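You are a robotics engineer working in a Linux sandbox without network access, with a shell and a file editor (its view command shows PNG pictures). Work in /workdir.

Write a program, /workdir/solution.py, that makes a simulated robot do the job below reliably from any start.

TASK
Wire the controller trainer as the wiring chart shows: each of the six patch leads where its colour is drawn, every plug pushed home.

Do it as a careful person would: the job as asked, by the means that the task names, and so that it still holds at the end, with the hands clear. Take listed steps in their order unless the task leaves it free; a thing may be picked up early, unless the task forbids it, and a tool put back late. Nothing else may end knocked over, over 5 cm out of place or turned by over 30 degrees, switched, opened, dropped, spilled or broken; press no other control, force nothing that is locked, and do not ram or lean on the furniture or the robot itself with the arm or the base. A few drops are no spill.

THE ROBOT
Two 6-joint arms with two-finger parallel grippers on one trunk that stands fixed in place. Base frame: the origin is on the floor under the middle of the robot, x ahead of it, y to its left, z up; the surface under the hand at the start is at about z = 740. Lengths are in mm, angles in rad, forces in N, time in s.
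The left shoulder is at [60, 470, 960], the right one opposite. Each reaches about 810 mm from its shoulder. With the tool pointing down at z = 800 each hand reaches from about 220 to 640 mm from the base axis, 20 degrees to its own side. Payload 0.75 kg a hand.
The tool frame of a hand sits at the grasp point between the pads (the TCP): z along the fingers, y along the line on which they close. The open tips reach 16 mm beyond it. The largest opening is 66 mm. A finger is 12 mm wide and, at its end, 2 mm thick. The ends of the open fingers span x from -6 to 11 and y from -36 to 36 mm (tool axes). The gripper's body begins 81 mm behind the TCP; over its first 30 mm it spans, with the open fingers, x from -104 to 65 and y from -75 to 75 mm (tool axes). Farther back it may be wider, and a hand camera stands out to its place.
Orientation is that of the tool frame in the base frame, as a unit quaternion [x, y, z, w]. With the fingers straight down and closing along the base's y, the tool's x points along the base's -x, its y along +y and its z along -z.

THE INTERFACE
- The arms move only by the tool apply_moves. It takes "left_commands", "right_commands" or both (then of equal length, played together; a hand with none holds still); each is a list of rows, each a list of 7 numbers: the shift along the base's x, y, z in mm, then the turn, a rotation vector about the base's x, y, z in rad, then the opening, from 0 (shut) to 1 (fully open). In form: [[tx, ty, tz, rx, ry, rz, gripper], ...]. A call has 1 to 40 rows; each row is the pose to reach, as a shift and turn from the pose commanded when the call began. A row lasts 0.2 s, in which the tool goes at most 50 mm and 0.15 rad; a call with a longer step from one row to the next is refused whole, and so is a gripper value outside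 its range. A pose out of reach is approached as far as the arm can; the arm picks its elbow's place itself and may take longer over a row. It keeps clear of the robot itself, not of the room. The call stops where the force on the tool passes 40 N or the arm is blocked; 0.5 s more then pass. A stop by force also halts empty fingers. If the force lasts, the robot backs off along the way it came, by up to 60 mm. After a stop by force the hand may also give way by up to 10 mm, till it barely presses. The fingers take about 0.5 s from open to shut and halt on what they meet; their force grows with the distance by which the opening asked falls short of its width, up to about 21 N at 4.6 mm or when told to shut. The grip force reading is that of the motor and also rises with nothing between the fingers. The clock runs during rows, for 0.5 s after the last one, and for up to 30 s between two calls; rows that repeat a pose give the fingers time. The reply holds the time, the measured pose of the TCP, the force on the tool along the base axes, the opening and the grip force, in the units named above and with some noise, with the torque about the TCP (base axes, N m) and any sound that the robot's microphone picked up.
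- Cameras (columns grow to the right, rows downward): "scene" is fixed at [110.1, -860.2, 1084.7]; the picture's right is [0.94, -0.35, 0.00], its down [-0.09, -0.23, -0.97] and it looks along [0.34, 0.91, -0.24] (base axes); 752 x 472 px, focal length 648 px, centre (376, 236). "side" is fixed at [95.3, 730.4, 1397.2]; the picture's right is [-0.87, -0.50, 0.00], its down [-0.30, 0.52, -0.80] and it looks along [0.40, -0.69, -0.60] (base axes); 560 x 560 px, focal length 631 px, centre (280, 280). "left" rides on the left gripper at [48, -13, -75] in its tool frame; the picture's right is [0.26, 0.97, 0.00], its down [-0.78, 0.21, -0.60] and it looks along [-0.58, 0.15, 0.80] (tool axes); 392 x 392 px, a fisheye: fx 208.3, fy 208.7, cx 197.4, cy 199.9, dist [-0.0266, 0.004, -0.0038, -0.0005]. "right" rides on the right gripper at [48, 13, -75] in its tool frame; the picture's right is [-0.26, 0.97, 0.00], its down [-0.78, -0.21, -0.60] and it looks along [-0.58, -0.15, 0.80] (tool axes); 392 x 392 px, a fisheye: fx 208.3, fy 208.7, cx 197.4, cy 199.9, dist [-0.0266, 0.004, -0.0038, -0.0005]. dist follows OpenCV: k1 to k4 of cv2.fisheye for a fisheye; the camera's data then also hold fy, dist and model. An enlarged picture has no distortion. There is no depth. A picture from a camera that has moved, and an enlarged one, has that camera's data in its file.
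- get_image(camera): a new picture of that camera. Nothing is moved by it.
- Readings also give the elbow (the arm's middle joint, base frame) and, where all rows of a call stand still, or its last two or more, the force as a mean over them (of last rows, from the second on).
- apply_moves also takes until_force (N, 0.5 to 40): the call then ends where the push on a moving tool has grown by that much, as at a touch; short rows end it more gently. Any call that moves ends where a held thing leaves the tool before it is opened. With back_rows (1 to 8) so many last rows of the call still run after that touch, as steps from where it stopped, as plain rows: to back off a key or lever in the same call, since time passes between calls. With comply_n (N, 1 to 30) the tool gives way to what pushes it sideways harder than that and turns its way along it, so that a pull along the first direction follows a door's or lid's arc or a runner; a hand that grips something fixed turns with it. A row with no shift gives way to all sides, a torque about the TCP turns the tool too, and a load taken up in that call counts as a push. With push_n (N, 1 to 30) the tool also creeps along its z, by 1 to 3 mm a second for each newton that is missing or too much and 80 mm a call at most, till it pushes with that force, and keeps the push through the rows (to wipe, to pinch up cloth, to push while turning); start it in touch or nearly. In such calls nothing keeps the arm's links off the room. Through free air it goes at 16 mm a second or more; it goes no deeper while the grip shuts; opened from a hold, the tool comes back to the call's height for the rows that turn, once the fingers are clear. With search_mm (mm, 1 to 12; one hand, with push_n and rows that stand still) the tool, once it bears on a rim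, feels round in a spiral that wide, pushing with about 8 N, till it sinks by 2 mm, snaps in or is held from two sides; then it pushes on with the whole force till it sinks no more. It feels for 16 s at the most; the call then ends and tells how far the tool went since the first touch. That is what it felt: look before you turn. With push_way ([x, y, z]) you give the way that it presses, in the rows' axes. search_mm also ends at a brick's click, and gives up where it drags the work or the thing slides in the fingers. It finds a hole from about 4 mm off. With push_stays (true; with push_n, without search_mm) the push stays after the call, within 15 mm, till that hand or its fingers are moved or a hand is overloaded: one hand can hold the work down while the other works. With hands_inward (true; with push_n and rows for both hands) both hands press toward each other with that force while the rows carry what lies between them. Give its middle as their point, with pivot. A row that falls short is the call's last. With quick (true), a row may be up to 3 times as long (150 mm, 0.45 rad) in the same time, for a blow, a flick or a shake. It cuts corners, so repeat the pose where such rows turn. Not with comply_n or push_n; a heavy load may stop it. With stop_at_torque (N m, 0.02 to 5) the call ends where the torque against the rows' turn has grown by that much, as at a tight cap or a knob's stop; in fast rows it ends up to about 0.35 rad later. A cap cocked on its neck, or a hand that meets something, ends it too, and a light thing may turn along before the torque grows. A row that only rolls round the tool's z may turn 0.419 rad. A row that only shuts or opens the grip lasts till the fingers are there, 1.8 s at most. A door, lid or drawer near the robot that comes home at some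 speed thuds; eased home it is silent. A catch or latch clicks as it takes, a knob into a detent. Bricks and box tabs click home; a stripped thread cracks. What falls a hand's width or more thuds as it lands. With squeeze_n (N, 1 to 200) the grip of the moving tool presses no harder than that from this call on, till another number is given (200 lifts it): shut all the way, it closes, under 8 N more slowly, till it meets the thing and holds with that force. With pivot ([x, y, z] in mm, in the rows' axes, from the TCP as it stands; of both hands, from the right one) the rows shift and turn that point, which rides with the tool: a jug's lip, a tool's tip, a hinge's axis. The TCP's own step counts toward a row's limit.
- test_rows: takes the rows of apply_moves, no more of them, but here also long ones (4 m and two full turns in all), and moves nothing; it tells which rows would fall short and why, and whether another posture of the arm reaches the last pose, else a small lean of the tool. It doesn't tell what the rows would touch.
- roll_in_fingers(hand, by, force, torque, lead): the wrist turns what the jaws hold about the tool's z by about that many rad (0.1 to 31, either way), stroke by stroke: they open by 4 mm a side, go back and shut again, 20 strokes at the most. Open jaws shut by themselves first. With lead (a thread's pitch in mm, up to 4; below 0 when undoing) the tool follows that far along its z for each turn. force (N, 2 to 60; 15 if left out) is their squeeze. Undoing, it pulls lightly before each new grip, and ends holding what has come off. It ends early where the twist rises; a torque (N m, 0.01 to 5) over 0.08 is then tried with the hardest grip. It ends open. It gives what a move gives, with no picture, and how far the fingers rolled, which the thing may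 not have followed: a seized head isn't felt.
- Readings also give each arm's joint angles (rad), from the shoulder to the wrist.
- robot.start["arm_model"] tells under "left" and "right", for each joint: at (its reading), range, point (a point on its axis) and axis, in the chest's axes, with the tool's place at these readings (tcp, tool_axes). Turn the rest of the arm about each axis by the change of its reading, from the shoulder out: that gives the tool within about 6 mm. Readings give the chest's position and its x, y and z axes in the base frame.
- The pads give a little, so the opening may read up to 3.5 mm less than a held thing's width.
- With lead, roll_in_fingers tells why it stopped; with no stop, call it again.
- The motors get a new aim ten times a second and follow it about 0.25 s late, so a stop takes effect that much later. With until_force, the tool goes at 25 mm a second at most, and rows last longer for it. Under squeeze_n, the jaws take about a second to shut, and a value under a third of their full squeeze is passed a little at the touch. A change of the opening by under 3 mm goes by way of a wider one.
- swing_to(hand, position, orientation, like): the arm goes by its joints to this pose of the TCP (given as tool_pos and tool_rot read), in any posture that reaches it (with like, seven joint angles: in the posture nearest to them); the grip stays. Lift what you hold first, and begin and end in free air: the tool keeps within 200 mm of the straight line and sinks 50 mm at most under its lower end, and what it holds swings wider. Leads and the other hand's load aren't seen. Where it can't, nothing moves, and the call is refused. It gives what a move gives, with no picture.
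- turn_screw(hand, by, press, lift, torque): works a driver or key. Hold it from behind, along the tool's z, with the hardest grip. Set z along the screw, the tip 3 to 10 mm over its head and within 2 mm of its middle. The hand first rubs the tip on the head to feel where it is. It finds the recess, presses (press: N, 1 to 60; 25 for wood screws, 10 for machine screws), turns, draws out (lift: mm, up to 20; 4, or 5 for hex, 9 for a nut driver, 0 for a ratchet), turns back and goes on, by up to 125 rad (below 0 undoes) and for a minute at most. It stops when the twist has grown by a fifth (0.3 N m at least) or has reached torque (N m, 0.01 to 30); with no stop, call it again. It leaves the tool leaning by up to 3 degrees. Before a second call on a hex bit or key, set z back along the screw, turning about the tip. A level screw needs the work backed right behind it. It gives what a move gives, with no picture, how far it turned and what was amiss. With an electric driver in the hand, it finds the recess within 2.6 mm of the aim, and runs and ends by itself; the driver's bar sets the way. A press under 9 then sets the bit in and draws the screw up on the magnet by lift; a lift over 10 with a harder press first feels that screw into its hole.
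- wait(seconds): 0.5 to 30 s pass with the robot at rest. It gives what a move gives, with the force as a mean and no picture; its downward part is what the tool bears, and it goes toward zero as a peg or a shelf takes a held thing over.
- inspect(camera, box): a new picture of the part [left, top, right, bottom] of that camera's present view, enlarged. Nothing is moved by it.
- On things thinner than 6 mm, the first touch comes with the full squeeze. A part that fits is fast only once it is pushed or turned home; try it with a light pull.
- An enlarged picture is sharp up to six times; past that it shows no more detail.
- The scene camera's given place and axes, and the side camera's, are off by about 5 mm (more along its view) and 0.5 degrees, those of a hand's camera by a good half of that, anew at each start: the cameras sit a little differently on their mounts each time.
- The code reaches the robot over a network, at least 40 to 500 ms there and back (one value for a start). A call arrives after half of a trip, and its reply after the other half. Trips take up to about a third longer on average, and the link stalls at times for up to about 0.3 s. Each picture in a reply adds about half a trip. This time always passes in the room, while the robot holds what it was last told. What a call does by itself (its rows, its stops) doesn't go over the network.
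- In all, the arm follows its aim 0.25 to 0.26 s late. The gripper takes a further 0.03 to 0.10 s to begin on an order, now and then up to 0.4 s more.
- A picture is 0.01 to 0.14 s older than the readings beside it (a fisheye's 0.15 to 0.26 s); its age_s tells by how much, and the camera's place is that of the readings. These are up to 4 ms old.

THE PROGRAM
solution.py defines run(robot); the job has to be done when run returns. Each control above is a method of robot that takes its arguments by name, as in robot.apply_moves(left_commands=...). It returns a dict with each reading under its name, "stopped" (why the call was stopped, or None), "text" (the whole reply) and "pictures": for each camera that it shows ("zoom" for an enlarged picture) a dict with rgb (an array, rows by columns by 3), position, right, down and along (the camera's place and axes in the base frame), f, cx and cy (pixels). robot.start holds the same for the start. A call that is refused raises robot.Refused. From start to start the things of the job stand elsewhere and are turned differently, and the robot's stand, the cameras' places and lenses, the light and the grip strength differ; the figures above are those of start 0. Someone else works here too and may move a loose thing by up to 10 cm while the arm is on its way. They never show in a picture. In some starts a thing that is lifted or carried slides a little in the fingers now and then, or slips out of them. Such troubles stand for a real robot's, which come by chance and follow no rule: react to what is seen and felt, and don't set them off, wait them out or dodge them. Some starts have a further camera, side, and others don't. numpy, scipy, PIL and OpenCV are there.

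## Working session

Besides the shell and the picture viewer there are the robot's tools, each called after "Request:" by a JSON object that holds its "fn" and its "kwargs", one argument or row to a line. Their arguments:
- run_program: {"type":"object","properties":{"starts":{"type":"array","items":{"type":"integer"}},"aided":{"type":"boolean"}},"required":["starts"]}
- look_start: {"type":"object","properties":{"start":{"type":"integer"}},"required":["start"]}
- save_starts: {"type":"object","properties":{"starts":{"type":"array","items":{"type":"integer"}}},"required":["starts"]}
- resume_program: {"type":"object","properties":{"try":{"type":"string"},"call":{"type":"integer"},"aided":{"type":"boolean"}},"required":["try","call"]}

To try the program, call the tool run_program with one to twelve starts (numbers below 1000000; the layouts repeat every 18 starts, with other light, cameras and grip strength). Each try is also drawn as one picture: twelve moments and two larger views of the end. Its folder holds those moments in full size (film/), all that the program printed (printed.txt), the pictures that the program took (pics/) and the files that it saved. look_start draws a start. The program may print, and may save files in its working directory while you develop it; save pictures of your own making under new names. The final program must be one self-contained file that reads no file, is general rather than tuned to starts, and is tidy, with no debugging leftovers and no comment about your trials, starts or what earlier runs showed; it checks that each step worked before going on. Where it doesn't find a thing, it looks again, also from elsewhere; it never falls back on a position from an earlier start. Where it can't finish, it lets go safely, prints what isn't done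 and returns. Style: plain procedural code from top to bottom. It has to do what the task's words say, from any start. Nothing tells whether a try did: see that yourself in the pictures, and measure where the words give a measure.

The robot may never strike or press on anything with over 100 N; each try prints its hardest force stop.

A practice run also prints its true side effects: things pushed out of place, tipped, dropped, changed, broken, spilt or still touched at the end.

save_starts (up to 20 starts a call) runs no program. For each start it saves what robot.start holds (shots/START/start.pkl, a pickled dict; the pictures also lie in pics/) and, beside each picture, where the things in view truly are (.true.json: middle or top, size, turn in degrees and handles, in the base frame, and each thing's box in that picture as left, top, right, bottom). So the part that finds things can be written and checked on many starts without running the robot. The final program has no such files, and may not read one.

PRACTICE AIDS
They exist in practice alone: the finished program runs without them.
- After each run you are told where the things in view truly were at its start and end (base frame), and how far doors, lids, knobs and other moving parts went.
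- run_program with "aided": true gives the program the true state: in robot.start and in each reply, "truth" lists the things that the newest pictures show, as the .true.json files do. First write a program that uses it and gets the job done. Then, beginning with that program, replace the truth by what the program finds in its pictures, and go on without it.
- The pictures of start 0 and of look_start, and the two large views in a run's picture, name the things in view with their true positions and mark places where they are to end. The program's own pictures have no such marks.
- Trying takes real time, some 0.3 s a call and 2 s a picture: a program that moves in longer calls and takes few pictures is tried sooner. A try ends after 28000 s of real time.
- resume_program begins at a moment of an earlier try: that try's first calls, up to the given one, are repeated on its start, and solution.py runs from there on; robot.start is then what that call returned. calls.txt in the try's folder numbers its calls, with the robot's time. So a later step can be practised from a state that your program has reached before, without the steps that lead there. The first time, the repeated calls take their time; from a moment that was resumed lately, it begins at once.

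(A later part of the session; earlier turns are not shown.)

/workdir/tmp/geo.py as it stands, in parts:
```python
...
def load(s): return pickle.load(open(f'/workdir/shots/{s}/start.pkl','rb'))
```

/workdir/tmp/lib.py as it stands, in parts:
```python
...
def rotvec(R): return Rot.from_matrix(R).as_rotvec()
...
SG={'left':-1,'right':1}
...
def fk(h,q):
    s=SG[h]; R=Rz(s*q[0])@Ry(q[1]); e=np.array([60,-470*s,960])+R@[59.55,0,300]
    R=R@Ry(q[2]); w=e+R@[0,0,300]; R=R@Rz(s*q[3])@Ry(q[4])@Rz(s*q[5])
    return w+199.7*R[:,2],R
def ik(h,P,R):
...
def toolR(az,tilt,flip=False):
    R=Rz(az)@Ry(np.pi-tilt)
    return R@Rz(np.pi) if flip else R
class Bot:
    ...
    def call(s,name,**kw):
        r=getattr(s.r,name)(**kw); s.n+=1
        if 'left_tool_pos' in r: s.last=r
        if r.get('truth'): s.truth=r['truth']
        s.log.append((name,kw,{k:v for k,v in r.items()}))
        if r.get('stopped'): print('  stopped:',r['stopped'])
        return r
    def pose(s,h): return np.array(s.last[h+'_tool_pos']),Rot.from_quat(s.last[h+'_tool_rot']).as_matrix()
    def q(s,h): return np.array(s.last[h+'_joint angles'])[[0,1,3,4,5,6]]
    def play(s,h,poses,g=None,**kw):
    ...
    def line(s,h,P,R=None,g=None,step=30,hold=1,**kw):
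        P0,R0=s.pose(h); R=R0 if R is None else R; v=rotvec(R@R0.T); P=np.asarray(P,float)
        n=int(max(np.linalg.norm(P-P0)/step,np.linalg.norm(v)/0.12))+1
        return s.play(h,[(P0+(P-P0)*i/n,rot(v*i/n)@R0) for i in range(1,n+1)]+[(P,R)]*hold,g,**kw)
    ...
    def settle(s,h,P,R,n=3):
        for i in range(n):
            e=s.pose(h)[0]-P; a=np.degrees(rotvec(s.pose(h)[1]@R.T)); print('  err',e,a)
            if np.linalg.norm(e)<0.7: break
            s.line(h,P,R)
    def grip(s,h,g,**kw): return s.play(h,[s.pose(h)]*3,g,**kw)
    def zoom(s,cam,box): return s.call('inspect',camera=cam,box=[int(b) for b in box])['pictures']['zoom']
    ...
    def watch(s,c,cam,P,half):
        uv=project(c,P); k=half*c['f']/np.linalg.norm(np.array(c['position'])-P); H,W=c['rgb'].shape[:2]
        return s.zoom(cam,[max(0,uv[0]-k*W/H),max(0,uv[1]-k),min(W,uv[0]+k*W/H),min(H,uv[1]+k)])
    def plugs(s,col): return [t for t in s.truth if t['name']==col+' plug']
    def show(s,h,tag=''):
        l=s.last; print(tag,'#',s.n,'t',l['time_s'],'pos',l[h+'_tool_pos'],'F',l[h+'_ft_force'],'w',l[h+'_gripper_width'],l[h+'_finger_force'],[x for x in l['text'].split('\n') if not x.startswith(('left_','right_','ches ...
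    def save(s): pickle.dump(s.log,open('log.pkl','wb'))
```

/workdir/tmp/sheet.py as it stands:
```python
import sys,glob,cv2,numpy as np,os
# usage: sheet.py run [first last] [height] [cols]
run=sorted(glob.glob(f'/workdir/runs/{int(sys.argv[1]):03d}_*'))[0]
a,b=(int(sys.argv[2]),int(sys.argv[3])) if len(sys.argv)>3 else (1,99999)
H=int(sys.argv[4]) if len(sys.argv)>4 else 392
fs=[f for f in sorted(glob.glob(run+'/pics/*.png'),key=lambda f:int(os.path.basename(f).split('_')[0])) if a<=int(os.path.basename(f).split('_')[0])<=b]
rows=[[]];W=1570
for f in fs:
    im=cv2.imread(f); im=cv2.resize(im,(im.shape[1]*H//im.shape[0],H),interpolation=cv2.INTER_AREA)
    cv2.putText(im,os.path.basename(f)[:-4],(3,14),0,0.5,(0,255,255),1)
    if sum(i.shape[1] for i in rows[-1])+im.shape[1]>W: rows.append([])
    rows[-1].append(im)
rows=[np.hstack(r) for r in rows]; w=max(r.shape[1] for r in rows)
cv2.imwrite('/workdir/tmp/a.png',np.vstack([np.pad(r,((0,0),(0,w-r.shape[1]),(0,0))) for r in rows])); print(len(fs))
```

View /workdir/tmp/a.png

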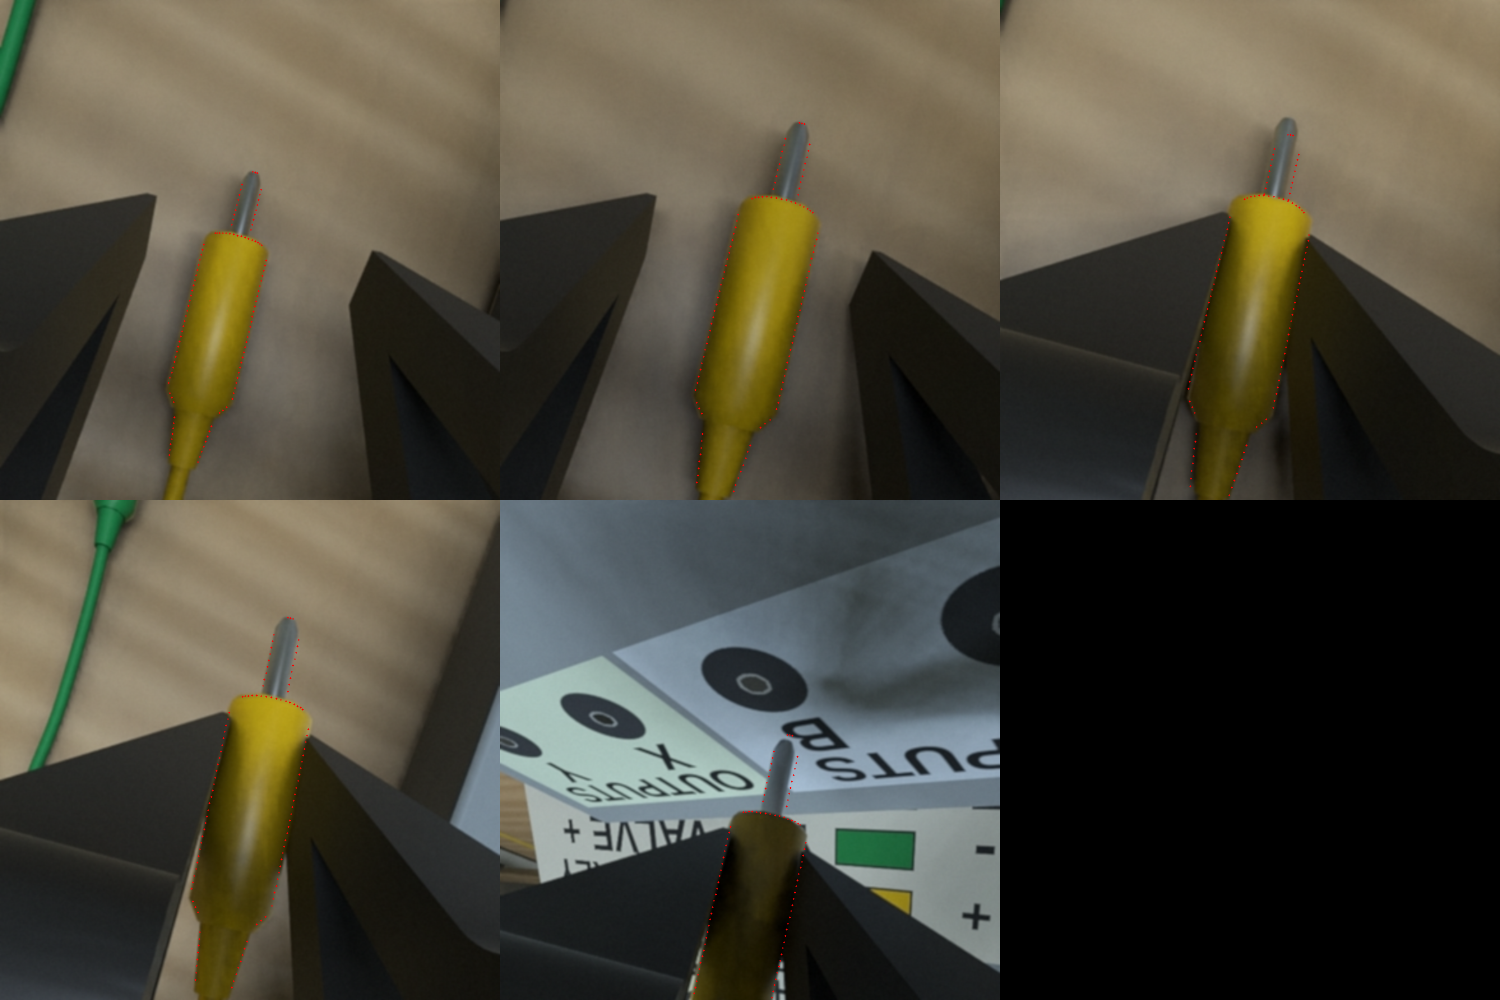

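```bash
cd /workdir; tail -16 runs/005_start2/calls.txt; cat > solution.py <<'E'
import sys; sys.path.insert(0,'/workdir/tmp')
from lib import *
def run(robot):
    b=Bot(robot); h='left'; C=load(2)['pictures']; b.g[h]=0
    s=np.array([521.2,-36.3,789.3]); tip=np.array([21.7,2.8,26.6])
    P,R=b.pose(h)
    P=s+[0,0,4]-R@tip
    b.line(h,P,R); b.settle(h,P,R,5); b.show(h); print(b.plugs('yellow'))
    b.zoom(h,[150,90,250,190]); b.watch(C['side'],'side',s+[0,0,20],40)
    b.line(h,P+[0,0,-25],R,step=2,until_force=5); b.show(h,'touch'); print(b.plugs('yellow'))
    b.zoom(h,[150,90,250,190]); b.watch(C['side'],'side',s+[0,0,20],40); print(b.plugs('yellow'))
    b.play(h,[b.pose(h)]*3,push_n=12,search_mm=4,push_way=[0,0,-1]); b.show(h,'search')
    b.zoom(h,[150,90,250,190]); b.watch(C['side'],'side',s+[0,0,20],40); print(b.plugs('yellow'))
    b.save()
E
```

```text
11 15.7 s apply_moves
12 17.2 s apply_moves
13 17.4 s inspect
14 19.2 s apply_moves
15 19.4 s inspect
16 19.7 s inspect
17 24.4 s apply_moves
18 24.6 s get_image
19 24.9 s inspect
20 25.2 s inspect
21 26.6 s apply_moves
22 27.8 s apply_moves
23 28.0 s get_image
24 28.4 s inspect
25 28.7 s inspect
26 29.0 s inspect
```

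Request:
{"fn": "resume_program", "kwargs": {
  "try": "005_start2",
  "call": 22,
  "aided": true
}}

```text
start 2: the program ran to its end; ended at 51 s after 14 calls; force stops 0; side effects: patch yellow b is still touched; picture: runs/006_start2/film.png
truly, at the start (base frame, mm): red patch lead middle [294.0, -388.0, 742.0]; red plug middle [363.0, -311.0, 746.0], turned -54.0 degrees; red plug middle [407.0, -332.0, 746.0], turned -54.0 degrees; blue patch lead middle [490.0, 286.0, 742.0]; blue plug middle [566.0, 285.0, 746.0], turned -58.0 degrees; blue plug middle [609.0, 261.0, 746.0], turned -58.0 degrees; black patch lead middle [415.0, -220.0, 742.0]; black plug middle [518.0, -214.0, 746.0], turned -99.0 degrees; black plug middle [535.0, -260.0, 746.0], turned -99.0 degrees; yellow patch lead middle [296.0, 166.0, 742.0]; yellow plug middle [392.0, 204.0, 746.0], turned -81.0 degrees; yellow plug middle [423.0, 165.0, 746.0], turned -81.0 degrees; green patch lead middle [389.0, 233.0, 742.0]; green plug middle [485.0, 267.0, 746.0], turned -80.0 degrees; green plug middle [517.0, 229.0, 746.0], turned -80.0 degrees; white patch lead middle [386.0, -370.0, 747.0]
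truly, at the end (base frame, mm): red patch lead middle [294.0, -388.0, 742.0]; red plug middle [363.0, -311.0, 746.0], turned -54.0 degrees; red plug middle [407.0, -332.0, 746.0], turned -54.0 degrees; blue patch lead middle [490.0, 286.0, 742.0]; blue plug middle [566.0, 285.0, 746.0], turned -58.0 degrees; blue plug middle [609.0, 261.0, 746.0], turned -58.0 degrees; black patch lead middle [415.0, -220.0, 742.0]; black plug middle [518.0, -214.0, 746.0], turned -99.0 degrees; black plug middle [535.0, -260.0, 746.0], turned -99.0 degrees; yellow patch lead middle [421.0, -9.0, 793.0]; yellow plug middle [380.0, 143.0, 746.0], turned -2.0 degrees; yellow plug middle [523.0, -40.0, 805.0], turned 39.0 degrees; green patch lead middle [389.0, 233.0, 742.0]; green plug middle [485.0, 267.0, 746.0], turned -80.0 degrees; green plug middle [516.0, 229.0, 746.0], turned -81.0 degrees; white patch lead middle [386.0, -370.0, 747.0]
  err [-0.23  3.29 -3.01] [0.36 0.28 0.11]
  err [-1.33  1.09 -2.61] [ 0.21 -0.04  0.13]
  err [ 0.97 -1.01  0.19] [-0.04 -0.21  0.18]
  err [-0.23 -2.61  0.19] [-0.19 -0.14 -0.34]
  err [-0.23 -0.61 -2.21] [ 0.18  0.03 -0.07]
 # 6 t 34.6 pos [514.4, -32.8, 824.2] F [2.8, -1.5, -0.9] w 10.9 24.7 []
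[{'name': 'yellow plug', 'centre': [380.0, 143.0, 746.0], 'size': [12.0, 12.0, 57.0], 'yaw': -2.0, 'tilt': 90, 'foot_top_z': [738.0, 755.0]}, {'name': 'yellow plug', 'centre': [520.0, -39.0, 818.0], 'size': [12.0, 12.0, 57.0], 'yaw': 41.0, 'tilt': 6, 'foot_top_z': [789.0, 847.0]}]
  stopped: stopped in row 12 (left hand): the force on the tool changed by as much as was asked; the commanded pose now lies on the row's line, as far along as the tool got
touch # 9 t 38.3 pos [517.2, -34.3, 819.8] F [1.0, -1.4, 0.5] w 10.9 24.6 ["stopped in row 12 (left hand): the force on the tool changed by as much as was asked; the commanded pose now lies on the row's line, as far along as the tool got"]
[{'name': 'yellow plug', 'centre': [380.0, 143.0, 746.0], 'size': [12.0, 12.0, 57.0], 'yaw': -2.0, 'tilt': 90, 'foot_top_z': [738.0, 755.0]}, {'name': 'yellow plug', 'centre': [523.0, -40.0, 814.0], 'size': [12.0, 12.0, 57.0], 'yaw': 41.0, 'tilt': 4, 'foot_top_z': [785.0, 843.0]}]
[{'name': 'yellow plug', 'centre': [380.0, 143.0, 746.0], 'size': [12.0, 12.0, 57.0], 'yaw': -2.0, 'tilt': 90, 'foot_top_z': [738.0, 755.0]}, {'name': 'yellow plug', 'centre': [523.0, -40.0, 814.0], 'size': [12.0, 12.0, 57.0], 'yaw': 41.0, 'tilt': 4, 'foot_top_z': [785.0, 843.0]}]
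  stopped: stopped in row 3 (left hand): it sank and bears again, or is held from two sides; the commanded pose is now the measured one
search # 12 t 50.2 pos [516.5, -33.8, 809.6] F [-6.1, 7.1, 4.4] w 10.9 25.1 ['the left tool went since the first touch: [-1.5, 1.4, -10.0]', 'heard: snap', 'stopped in row 3 (left hand): it sank and bears again, or is held from two sides; the commanded pose is now the measured one']
[{'name': 'yellow plug', 'centre': [380.0, 143.0, 746.0], 'size': [12.0, 12.0, 57.0], 'yaw': -2.0, 'tilt': 90, 'foot_top_z': [738.0, 755.0]}, {'name': 'yellow plug', 'centre': [523.0, -40.0, 805.0], 'size': [12.0, 12.0, 57.0], 'yaw': 39.0, 'tilt': 4, 'foot_top_z': [776.0, 834.0]}]
```

```bash
cd /workdir; python3 tmp/sheet.py 6; cat runs/006_start2/calls.txt | tail -14
```

```text
6
23 28.9 s apply_moves
24 30.0 s apply_moves
25 31.1 s apply_moves
26 32.3 s apply_moves
27 33.4 s apply_moves
28 34.6 s apply_moves
29 34.8 s inspect
30 35.1 s inspect
31 38.3 s apply_moves
32 38.5 s inspect
33 38.8 s inspect
34 50.2 s apply_moves
35 50.4 s inspect
36 50.7 s inspect
```

View /workdir/tmp/a.png

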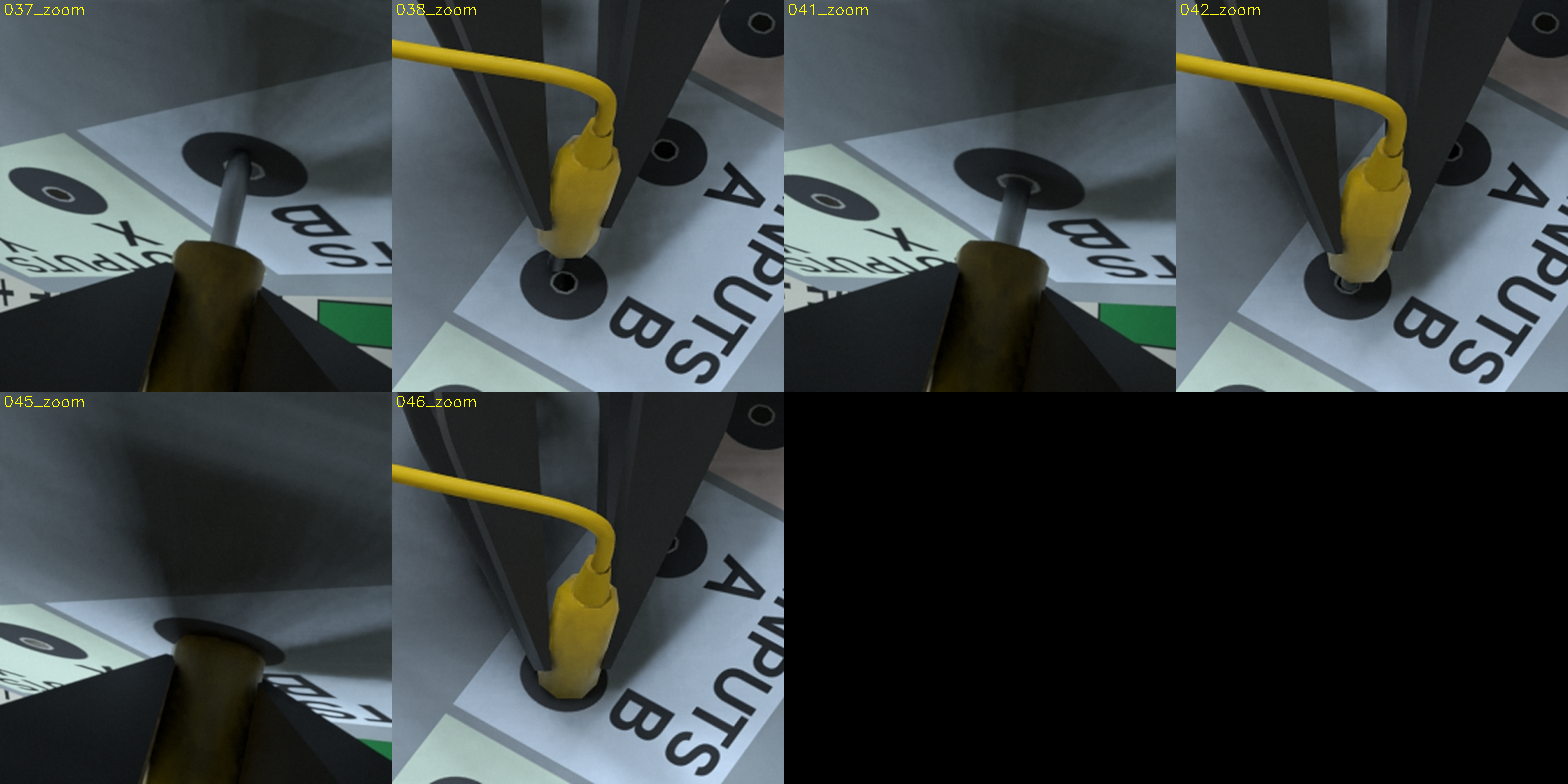

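```bash
cd /workdir; cat > solution.py <<'E'
import sys; sys.path.insert(0,'/workdir/tmp')
from lib import *
def run(robot):
    b=Bot(robot); h='left'; C=load(2)['pictures']; b.g[h]=0
    s=np.array([521.2,-36.3,789.3])
    b.grip(h,0.35); b.show(h,'open'); print(b.plugs('yellow'))
    P,R=b.pose(h)
    b.line(h,P-25*R[:,2]+[0,0,5],R,step=10); b.watch(C['side'],'side',s+[-50,50,20],200)
    b.line(h,P-80*R[:,2]+[0,0,80],R); b.watch(C['side'],'side',s+[-50,50,20],200); b.watch(C['scene'],'scene',s+[-50,50,20],150); print(b.plugs('yellow'))
    P0,R0=b.pose(h); cmd=np.zeros(3)
    def rep(tag): print(tag,b.last['time_s'],cmd,b.pose(h)[0]-P0,np.degrees(rotvec(b.pose(h)[1]@R0.T)),b.last[h+'_ft_force'],b.q(h))
    def step(d,n=1):
        nonlocal cmd
        b.call('apply_moves',left_commands=[[*map(float,np.array(d)*min(1,(i+1)/max(1,np.ceil(np.linalg.norm(d)/30)))),0,0,0,0.35] for i in range(n)]); cmd=cmd+d; rep('step')
    np.set_printoptions(precision=3)
    for i in range(3): b.call('wait',seconds=0.5); rep('wait')
    for i in range(8): step([1,0,0])
    for i in range(2): b.call('wait',seconds=1); rep('wait')
    for i in range(12): step([-1,0,0])
    for i in range(8): step([0,0,-1.5])
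    for i in range(10): step([0,0,1.5])
    step([0,0,-30]); b.call('wait',seconds=0.5); rep('wait'); b.call('wait',seconds=2); rep('wait')
    step([0,0,30]); b.call('wait',seconds=0.5); rep('wait'); b.call('wait',seconds=2); rep('wait')
    step([0,0,0],5); step([0,0,0],5)
    b.save()
E
```

```text
(no output)
```

Request:
{"fn": "resume_program", "kwargs": {
  "try": "006_start2",
  "call": 34,
  "aided": true
}}

```text
start 2: the program ran to its end; ended at 112 s after 57 calls; force stops 0; side effects: none; picture: runs/007_start2/film.png
truly, at the start (base frame, mm): red patch lead middle [294.0, -388.0, 742.0]; red plug middle [363.0, -311.0, 746.0], turned -54.0 degrees; red plug middle [407.0, -332.0, 746.0], turned -54.0 degrees; blue patch lead middle [490.0, 286.0, 742.0]; blue plug middle [566.0, 285.0, 746.0], turned -58.0 degrees; blue plug middle [609.0, 261.0, 746.0], turned -58.0 degrees; black patch lead middle [415.0, -220.0, 742.0]; black plug middle [518.0, -214.0, 746.0], turned -99.0 degrees; black plug middle [535.0, -260.0, 746.0], turned -99.0 degrees; yellow patch lead middle [296.0, 166.0, 742.0]; yellow plug middle [392.0, 204.0, 746.0], turned -81.0 degrees; yellow plug middle [423.0, 165.0, 746.0], turned -81.0 degrees; green patch lead middle [389.0, 233.0, 742.0]; green plug middle [485.0, 267.0, 746.0], turned -80.0 degrees; green plug middle [517.0, 229.0, 746.0], turned -80.0 degrees; white patch lead middle [386.0, -370.0, 747.0]
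truly, at the end (base frame, mm): red patch lead middle [294.0, -388.0, 742.0]; red plug middle [363.0, -311.0, 746.0], turned -54.0 degrees; red plug middle [407.0, -332.0, 746.0], turned -54.0 degrees; blue patch lead middle [490.0, 286.0, 742.0]; blue plug middle [566.0, 285.0, 746.0], turned -58.0 degrees; blue plug middle [609.0, 261.0, 746.0], turned -58.0 degrees; black patch lead middle [415.0, -220.0, 742.0]; black plug middle [518.0, -214.0, 746.0], turned -99.0 degrees; black plug middle [535.0, -260.0, 746.0], turned -99.0 degrees; yellow patch lead middle [419.0, -9.0, 792.0]; yellow plug middle [380.0, 143.0, 746.0], turned -2.0 degrees; yellow plug middle [522.0, -40.0, 805.0], turned 38.0 degrees; green patch lead middle [389.0, 233.0, 742.0]; green plug middle [485.0, 267.0, 746.0], turned -80.0 degrees; green plug middle [516.0, 229.0, 746.0], turned -81.0 degrees; white patch lead middle [386.0, -370.0, 747.0]
 [-2.  -0.2  2.5] [-0.788 -0.702  0.091] [2.5, -1.4, 0.5] [ 0.808  0.475  1.587  0.513  0.133 -0.557]
step 89.4 [ -4.   0. -12.] [-1.7 -0.5  3.5] [-0.898 -0.933  0.092] [1.4, -0.6, 0.4] [ 0.808  0.475  1.588  0.527  0.127 -0.571]
step 90.3 [ -4.    0.  -10.5] [-1.6 -0.2  3.2] [-0.715 -0.908  0.025] [1.1, -0.3, -0.5] [ 0.808  0.475  1.588  0.518  0.127 -0.565]
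step 91.2 [-4.  0. -9.] [-1.5  0.3  2.6] [-0.74  -0.837  0.16 ] [1.5, -0.4, -0.5] [ 0.808  0.475  1.588  0.499  0.127 -0.545]
step 92.1 [-4.   0.  -7.5] [-1.7  0.7  1.7] [-0.604 -0.79   0.185] [-0.5, 0.4, -0.4] [ 0.808  0.475  1.588  0.476  0.131 -0.522]
step 93.2 [-4.  0. -6.] [-2.3  1.3  0.9] [-0.336 -0.463  0.253] [0.2, 0.4, -1.4] [ 0.808  0.475  1.588  0.454  0.136 -0.496]
step 94.1 [-4.   0.  -4.5] [-2.6  1.8  0.1] [ 0.004 -0.228  0.092] [-0.3, 0.9, -1.0] [ 0.808  0.475  1.588  0.433  0.143 -0.478]
step 95.0 [-4.  0. -3.] [-2.9  2.1 -0.3] [ 0.163 -0.132  0.161] [0.2, 1.3, -2.0] [ 0.808  0.475  1.587  0.419  0.147 -0.463]
step 95.9 [-4.   0.  -1.5] [-3.1  2.2 -0.4] [0.251 0.052 0.116] [0.0, 0.3, -1.1] [ 0.808  0.475  1.587  0.41   0.15  -0.454]
step 96.8 [-4.  0.  0.] [-3.2  2.3 -0.5] [0.365 0.055 0.207] [-0.8, 0.8, -1.6] [ 0.808  0.475  1.587  0.398  0.154 -0.442]
step 97.8 [-4.   0.   1.5] [-3.2  2.3 -0.2] [0.409 0.147 0.184] [-1.4, -0.5, -2.0] [ 0.808  0.473  1.583  0.384  0.157 -0.428]
step 98.7 [-4.  0.  3.] [-3.2  2.4  0.4] [0.523 0.151 0.275] [-0.6, 0.1, -2.2] [ 0.81   0.473  1.581  0.375  0.161 -0.419]
step 99.6 [ -4.   0. -27.] [-1.7 -1.  -2.7] [-1.021 -1.672 -0.108] [0.8, -0.3, 1.9] [ 0.81   0.485  1.6    0.658  0.099 -0.71 ]
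wait 100.8 [ -4.   0. -27.] [-1.7 -1.2 -3.5] [-1.397 -1.264  0.184] [0.3, 0.4, 1.4] [ 0.81   0.487  1.6    0.688  0.096 -0.73 ]
wait 103.6 [ -4.   0. -27.] [-2.2 -0.9 -4.5] [-1.306 -1.194  0.069] [-0.2, 0.3, 1.7] [ 0.81   0.487  1.602  0.688  0.096 -0.73 ]
step 104.5 [-4.  0.  3.] [-3.3  1.2 -4.9] [0.513 0.61  0.432] [0.2, -0.4, -2.9] [ 0.81   0.483  1.581  0.382  0.155 -0.419]
wait 105.7 [-4.  0.  3.] [-3.1  1.2 -3.8] [0.772 0.316 0.229] [0.6, -0.4, -3.4] [ 0.812  0.483  1.58   0.372  0.157 -0.415]
wait 108.4 [-4.  0.  3.] [-2.9  0.8 -2. ] [0.614 0.22  0.161] [1.1, -0.8, -2.4] [ 0.812  0.482  1.578  0.372  0.159 -0.414]
step 110.1 [-4.  0.  3.] [-2.9  0.3 -1.1] [0.523 0.151 0.275] [-0.1, -0.8, -2.6] [ 0.812  0.48   1.576  0.372  0.159 -0.414]
step 111.8 [-4.  0.  3.] [-2.8 -0.1 -0.2] [0.501 0.103 0.232] [1.4, -0.9, -1.5] [ 0.812  0.48   1.576  0.372  0.159 -0.414]
```

```bash
cd /workdir; cut -c1-220 runs/007_start2/printed.txt; python3 tmp/sheet.py 7 1 999 480
```

```text
open # 1 t 51.5 pos [516.8, -34.0, 809.7] F [0.1, -0.7, -0.3] w 22.9 0.0 []
[{'name': 'yellow plug', 'centre': [380.0, 143.0, 746.0], 'size': [12.0, 12.0, 57.0], 'yaw': -2.0, 'tilt': 90, 'foot_top_z': [738.0, 755.0]}, {'name': 'yellow plug', 'centre': [522.0, -40.0, 805.0], 'size': [12.0, 12.0, 
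[{'name': 'yellow plug', 'centre': [380.0, 143.0, 746.0], 'size': [12.0, 12.0, 57.0], 'yaw': -2.0, 'tilt': 90, 'foot_top_z': [738.0, 755.0]}, {'name': 'yellow plug', 'centre': [522.0, -40.0, 805.0], 'size': [12.0, 12.0, 
wait 57.2 [0. 0. 0.] [-0.1  0.3  0.1] [0. 0. 0.] [3.6, -3.6, -1.4] [ 0.805  0.483  1.573  0.449  0.157 -0.494]
wait 58.4 [0. 0. 0.] [-0.2  0.5  0.2] [0. 0. 0.] [2.8, -2.9, -0.9] [ 0.805  0.482  1.573  0.449  0.157 -0.494]
wait 59.7 [0. 0. 0.] [-0.3  0.8  0.3] [ 0.139 -0.066 -0.045] [3.1, -1.7, -1.7] [ 0.805  0.482  1.573  0.445  0.157 -0.494]
step 60.6 [1. 0. 0.] [-0.3  0.9  0.5] [ 0.139 -0.066 -0.045] [-0.2, -0.2, -2.2] [ 0.805  0.482  1.573  0.442  0.159 -0.489]
step 61.5 [2. 0. 0.] [0.5 1.2 0.7] [0.115 0.003 0.091] [-2.3, 0.8, -1.4] [ 0.803  0.482  1.571  0.442  0.161 -0.489]
step 62.5 [3. 0. 0.] [1.2 0.7 2.7] [ 0.003 -0.115 -0.07 ] [-0.9, 0.6, -1.3] [ 0.803  0.48   1.567  0.44   0.162 -0.487]
step 63.4 [4. 0. 0.] [2.1 0.6 4.5] [-0.063 -0.254 -0.091] [-1.1, 0.7, -1.7] [ 0.801  0.48   1.562  0.442  0.166 -0.49 ]
step 64.3 [5. 0. 0.] [3.  1.2 5. ] [-0.088 -0.184  0.045] [-2.1, 1.6, -0.5] [ 0.799  0.48   1.562  0.447  0.166 -0.496]
step 65.3 [6. 0. 0.] [4.7 0.5 8. ] [-0.403 -0.489  0.07 ] [-2.3, 1.7, -0.6] [ 0.798  0.48   1.553  0.449  0.169 -0.497]
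step 66.2 [7. 0. 0.] [5.3 0.6 8.6] [-0.448 -0.467 -0.07 ] [-2.2, 2.1, -0.4] [ 0.796  0.48   1.552  0.454  0.171 -0.503]
step 67.2 [8. 0. 0.] [6.  0.6 9.4] [-0.448 -0.467 -0.07 ] [-2.6, 1.9, -0.5] [ 0.794  0.48   1.548  0.454  0.173 -0.504]
wait 68.9 [8. 0. 0.] [ 6.6  0.5 10.4] [-0.539 -0.537  0.045] [-2.7, 1.9, -0.4] [ 0.794  0.48   1.546  0.457  0.173 -0.508]
wait 70.7 [8. 0. 0.] [ 6.9  0.4 10.9] [-0.605 -0.676  0.024] [-2.5, 0.8, 0.1] [ 0.794  0.48   1.545  0.457  0.175 -0.508]
step 71.6 [7. 0. 0.] [ 7.1  0.4 11.1] [-0.466 -0.742 -0.021] [-0.6, 0.9, -0.6] [ 0.794  0.48   1.545  0.456  0.175 -0.508]
step 72.5 [6. 0. 0.] [ 7.2  0.3 11.3] [-0.466 -0.742 -0.021] [-1.5, 1.0, -0.1] [ 0.794  0.48   1.545  0.456  0.175 -0.508]
step 73.4 [5. 0. 0.] [ 7.3  0.5 11.3] [-0.513 -0.72   0.071] [0.8, -0.2, 0.5] [ 0.794  0.48   1.545  0.447  0.175 -0.499]
step 74.4 [4. 0. 0.] [ 7.1  0.3 11.3] [-0.605 -0.676  0.024] [0.6, -0.6, 0.4] [ 0.794  0.48   1.545  0.445  0.175 -0.496]
step 75.3 [3. 0. 0.] [ 6.2 -0.3 11.1] [-0.539 -0.537  0.045] [2.1, -1.8, -0.1] [ 0.796  0.48   1.545  0.44   0.175 -0.489]
step 76.2 [2. 0. 0.] [ 5.5 -0.4 10.4] [-0.539 -0.537  0.045] [2.6, -1.8, -0.3] [ 0.798  0.48   1.548  0.44   0.171 -0.489]
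step 77.1 [1. 0. 0.] [3.7 0.5 6.9] [-0.337 -0.349  0.091] [3.9, -3.7, -0.9] [ 0.799  0.48   1.557  0.438  0.168 -0.487]
step 78.0 [0. 0. 0.] [2.9 0.  7.1] [-0.337 -0.349  0.091] [3.6, -2.1, -0.3] [ 0.801  0.478  1.559  0.436  0.166 -0.483]
step 78.9 [-1.  0.  0.] [2.1 0.4 5.6] [-0.154 -0.323  0.024] [3.7, -2.2, -0.4] [ 0.801  0.478  1.562  0.433  0.164 -0.48 ]
step 79.9 [-2.  0.  0.] [1.3 0.9 4.3] [ 0.004 -0.228  0.092] [4.3, -2.4, 0.1] [ 0.803  0.478  1.567  0.433  0.162 -0.48 ]
step 80.8 [-3.  0.  0.] [0.6 0.6 4.2] [ 0.004 -0.228  0.092] [3.3, -3.7, -0.6] [ 0.805  0.478  1.567  0.426  0.161 -0.473]
step 81.7 [-4.  0.  0.] [-0.5  0.6  3.1] [ 0.048 -0.136  0.07 ] [3.0, -3.2, -1.1] [ 0.806  0.478  1.571  0.422  0.159 -0.468]
step 82.9 [-4.   0.  -1.5] [-1.   0.1  3.2] [-0.179 -0.254  0.159] [3.0, -3.4, 0.6] [ 0.808  0.476  1.573  0.424  0.155 -0.468]
step 83.8 [-4.  0. -3.] [-1.3  0.   2.9] [-0.293 -0.257  0.068] [3.3, -3.6, -0.7] [ 0.808  0.476  1.576  0.438  0.152 -0.48 ]
step 84.7 [-4.   0.  -4.5] [-1.5  0.2  2.5] [-0.384 -0.327  0.183] [3.3, -3.3, -0.7] [ 0.808  0.476  1.58   0.456  0.147 -0.497]
step 85.7 [-4.  0. -6.] [-1.8  0.2  2.2] [-0.428 -0.419  0.205] [3.4, -2.5, 0.2] [ 0.808  0.476  1.583  0.469  0.141 -0.511]
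step 86.6 [-4.   0.  -7.5] [-1.7  0.1  2.5] [-0.586 -0.514  0.137] [2.3, -1.3, -0.2] [ 0.808  0.476  1.583  0.469  0.14  -0.511]
step 87.5 [-4.  0. -9.] [-2.   0.   2.2] [-0.605 -0.676  0.024] [3.5, -2.9, 0.7] [ 0.808  0.476  1.587  0.496  0.134 -0.539]
step 88.4 [ -4.    0.  -10.5] [-2.  -0.2  2.5] [-0.788 -0.702  0.091] [2.5, -1.4, 0.5] [ 0.808  0.475  1.587  0.513  0.133 -0.557]
step 89.4 [ -4.   0. -12.] [-1.7 -0.5  3.5] [-0.898 -0.933  0.092] [1.4, -0.6, 0.4] [ 0.808  0.475  1.588  0.527  0.127 -0.571]
step 90.3 [ -4.    0.  -10.5] [-1.6 -0.2  3.2] [-0.715 -0.908  0.025] [1.1, -0.3, -0.5] [ 0.808  0.475  1.588  0.518  0.127 -0.565]
step 91.2 [-4.  0. -9.] [-1.5  0.3  2.6] [-0.74  -0.837  0.16 ] [1.5, -0.4, -0.5] [ 0.808  0.475  1.588  0.499  0.127 -0.545]
step 92.1 [-4.   0.  -7.5] [-1.7  0.7  1.7] [-0.604 -0.79   0.185] [-0.5, 0.4, -0.4] [ 0.808  0.475  1.588  0.476  0.131 -0.522]
step 93.2 [-4.  0. -6.] [-2.3  1.3  0.9] [-0.336 -0.463  0.253] [0.2, 0.4, -1.4] [ 0.808  0.475  1.588  0.454  0.136 -0.496]
step 94.1 [-4.   0.  -4.5] [-2.6  1.8  0.1] [ 0.004 -0.228  0.092] [-0.3, 0.9, -1.0] [ 0.808  0.475  1.588  0.433  0.143 -0.478]
step 95.0 [-4.  0. -3.] [-2.9  2.1 -0.3] [ 0.163 -0.132  0.161] [0.2, 1.3, -2.0] [ 0.808  0.475  1.587  0.419  0.147 -0.463]
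step 95.9 [-4.   0.  -1.5] [-3.1  2.2 -0.4] [0.251 0.052 0.116] [0.0, 0.3, -1.1] [ 0.808  0.475  1.587  0.41   0.15  -0.454]
step 96.8 [-4.  0.  0.] [-3.2  2.3 -0.5] [0.365 0.055 0.207] [-0.8, 0.8, -1.6] [ 0.808  0.475  1.587  0.398  0.154 -0.442]
step 97.8 [-4.   0.   1.5] [-3.2  2.3 -0.2] [0.409 0.147 0.184] [-1.4, -0.5, -2.0] [ 0.808  0.473  1.583  0.384  0.157 -0.428]
step 98.7 [-4.  0.  3.] [-3.2  2.4  0.4] [0.523 0.151 0.275] [-0.6, 0.1, -2.2] [ 0.81   0.473  1.581  0.375  0.161 -0.419]
step 99.6 [ -4.   0. -27.] [-1.7 -1.  -2.7] [-1.021 -1.672 -0.108] [0.8, -0.3, 1.9] [ 0.81   0.485  1.6    0.658  0.099 -0.71 ]
wait 100.8 [ -4.   0. -27.] [-1.7 -1.2 -3.5] [-1.397 -1.264  0.184] [0.3, 0.4, 1.4] [ 0.81   0.487  1.6    0.688  0.096 -0.73 ]
wait 103.6 [ -4.   0. -27.] [-2.2 -0.9 -4.5] [-1.306 -1.194  0.069] [-0.2, 0.3, 1.7] [ 0.81   0.487  1.602  0.688  0.096 -0.73 ]
step 104.5 [-4.  0.  3.] [-3.3  1.2 -4.9] [0.513 0.61  0.432] [0.2, -0.4, -2.9] [ 0.81   0.483  1.581  0.382  0.155 -0.419]
wait 105.7 [-4.  0.  3.] [-3.1  1.2 -3.8] [0.772 0.316 0.229] [0.6, -0.4, -3.4] [ 0.812  0.483  1.58   0.372  0.157 -0.415]
wait 108.4 [-4.  0.  3.] [-2.9  0.8 -2. ] [0.614 0.22  0.161] [1.1, -0.8, -2.4] [ 0.812  0.482  1.578  0.372  0.159 -0.414]
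step 110.1 [-4.  0.  3.] [-2.9  0.3 -1.1] [0.523 0.151 0.275] [-0.1, -0.8, -2.6] [ 0.812  0.48   1.576  0.372  0.159 -0.414]
step 111.8 [-4.  0.  3.] [-2.8 -0.1 -0.2] [0.501 0.103 0.232] [1.4, -0.9, -1.5] [ 0.812  0.48   1.576  0.372  0.159 -0.414]
3
```

View /workdir/tmp/a.png

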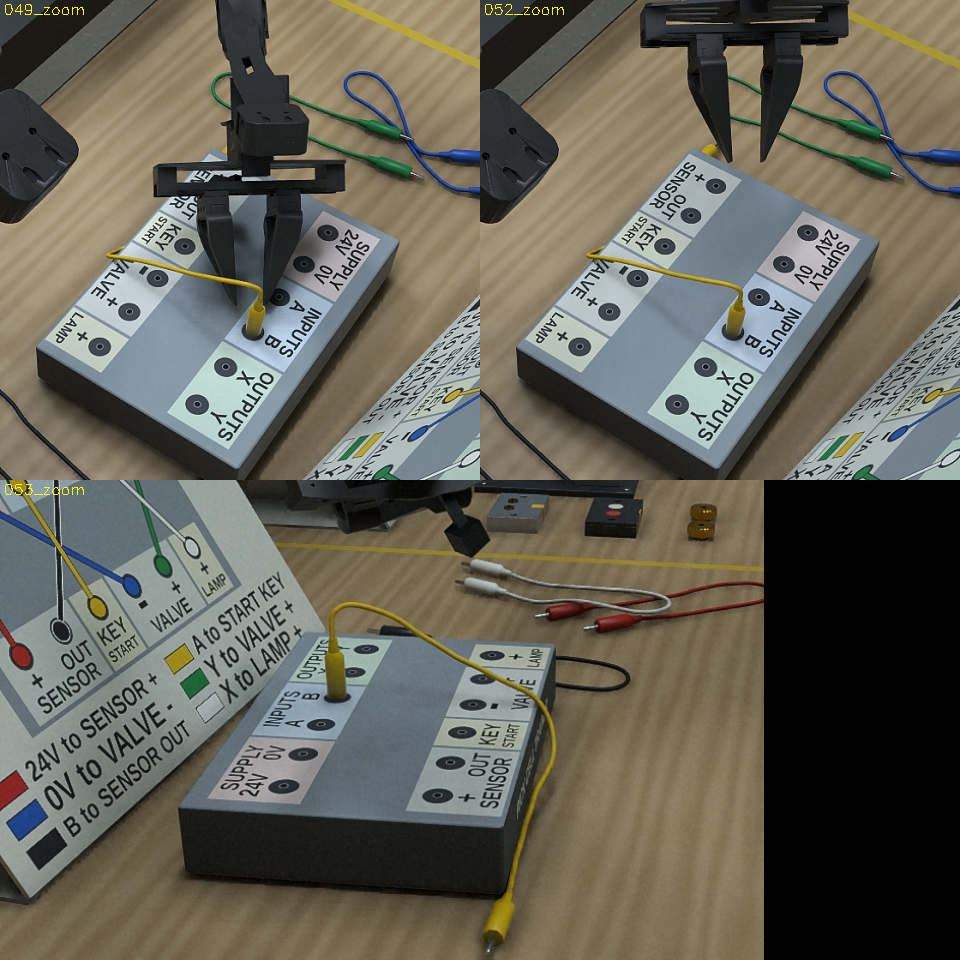

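```bash
cd /workdir; cat > solution.py <<'E'
import sys; sys.path.insert(0,'/workdir/tmp')
from lib import *
def run(robot):
    b=Bot(robot); rng=np.random.default_rng(0); t0=time.time()
    cmd={h:b.pose(h) for h in SG}; aim={h:min(ik(h,*cmd[h]),key=lambda q:abs(q-b.q(h)).sum()) for h in SG}; data=[]
    def go(tq,n,hold=1):
        kw={}
        for h in SG:
            ps=[fk(h,aim[h]+(tq[h]-aim[h])*min(1,i/n)) for i in range(1,n+hold+1)]
            kw[h+'_commands']=[[*map(float,P-cmd[h][0]),*map(float,rotvec(R@cmd[h][1].T)),1] for P,R in ps]
        b.call('apply_moves',**kw)
        for h in SG: aim[h]=tq[h]; cmd[h]=fk(h,tq[h])
        data.append((dict(aim),b.last))
    for P,az,tilt in (([520,200,920],-0.5,0.87),([400,330,860],-0.2,0.0),([350,300,880],0.2,0.6)):
        base={h:min(ik(h,np.array(P)*[1,-SG[h],1],toolR(-az*SG[h],tilt)),key=lambda q:abs(q[3])) for h in SG}
        print(base); go(base,16,3)
        off=np.zeros(6)
        for i in range(14):
            off=np.clip(off+rng.choice([-1,1],6)*rng.choice([0.01,0.03,0.06],6),-0.06,0.06)
            go({h:base[h]+off for h in SG},4,2)
            if i%5==0: b.call('wait',seconds=2); data.append((dict(aim),b.last))
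    P,R=b.pose('left'); print(P)
    b.call('swing_to',hand='left',position=list(map(float,P+[0,0,20])),orientation=list(map(float,Rot.from_matrix(R).as_quat()))); print(b.last['text'])
    pickle.dump(data,open('data.pkl','wb')); print(t0,time.time())
E
```

```text
(no output)
```

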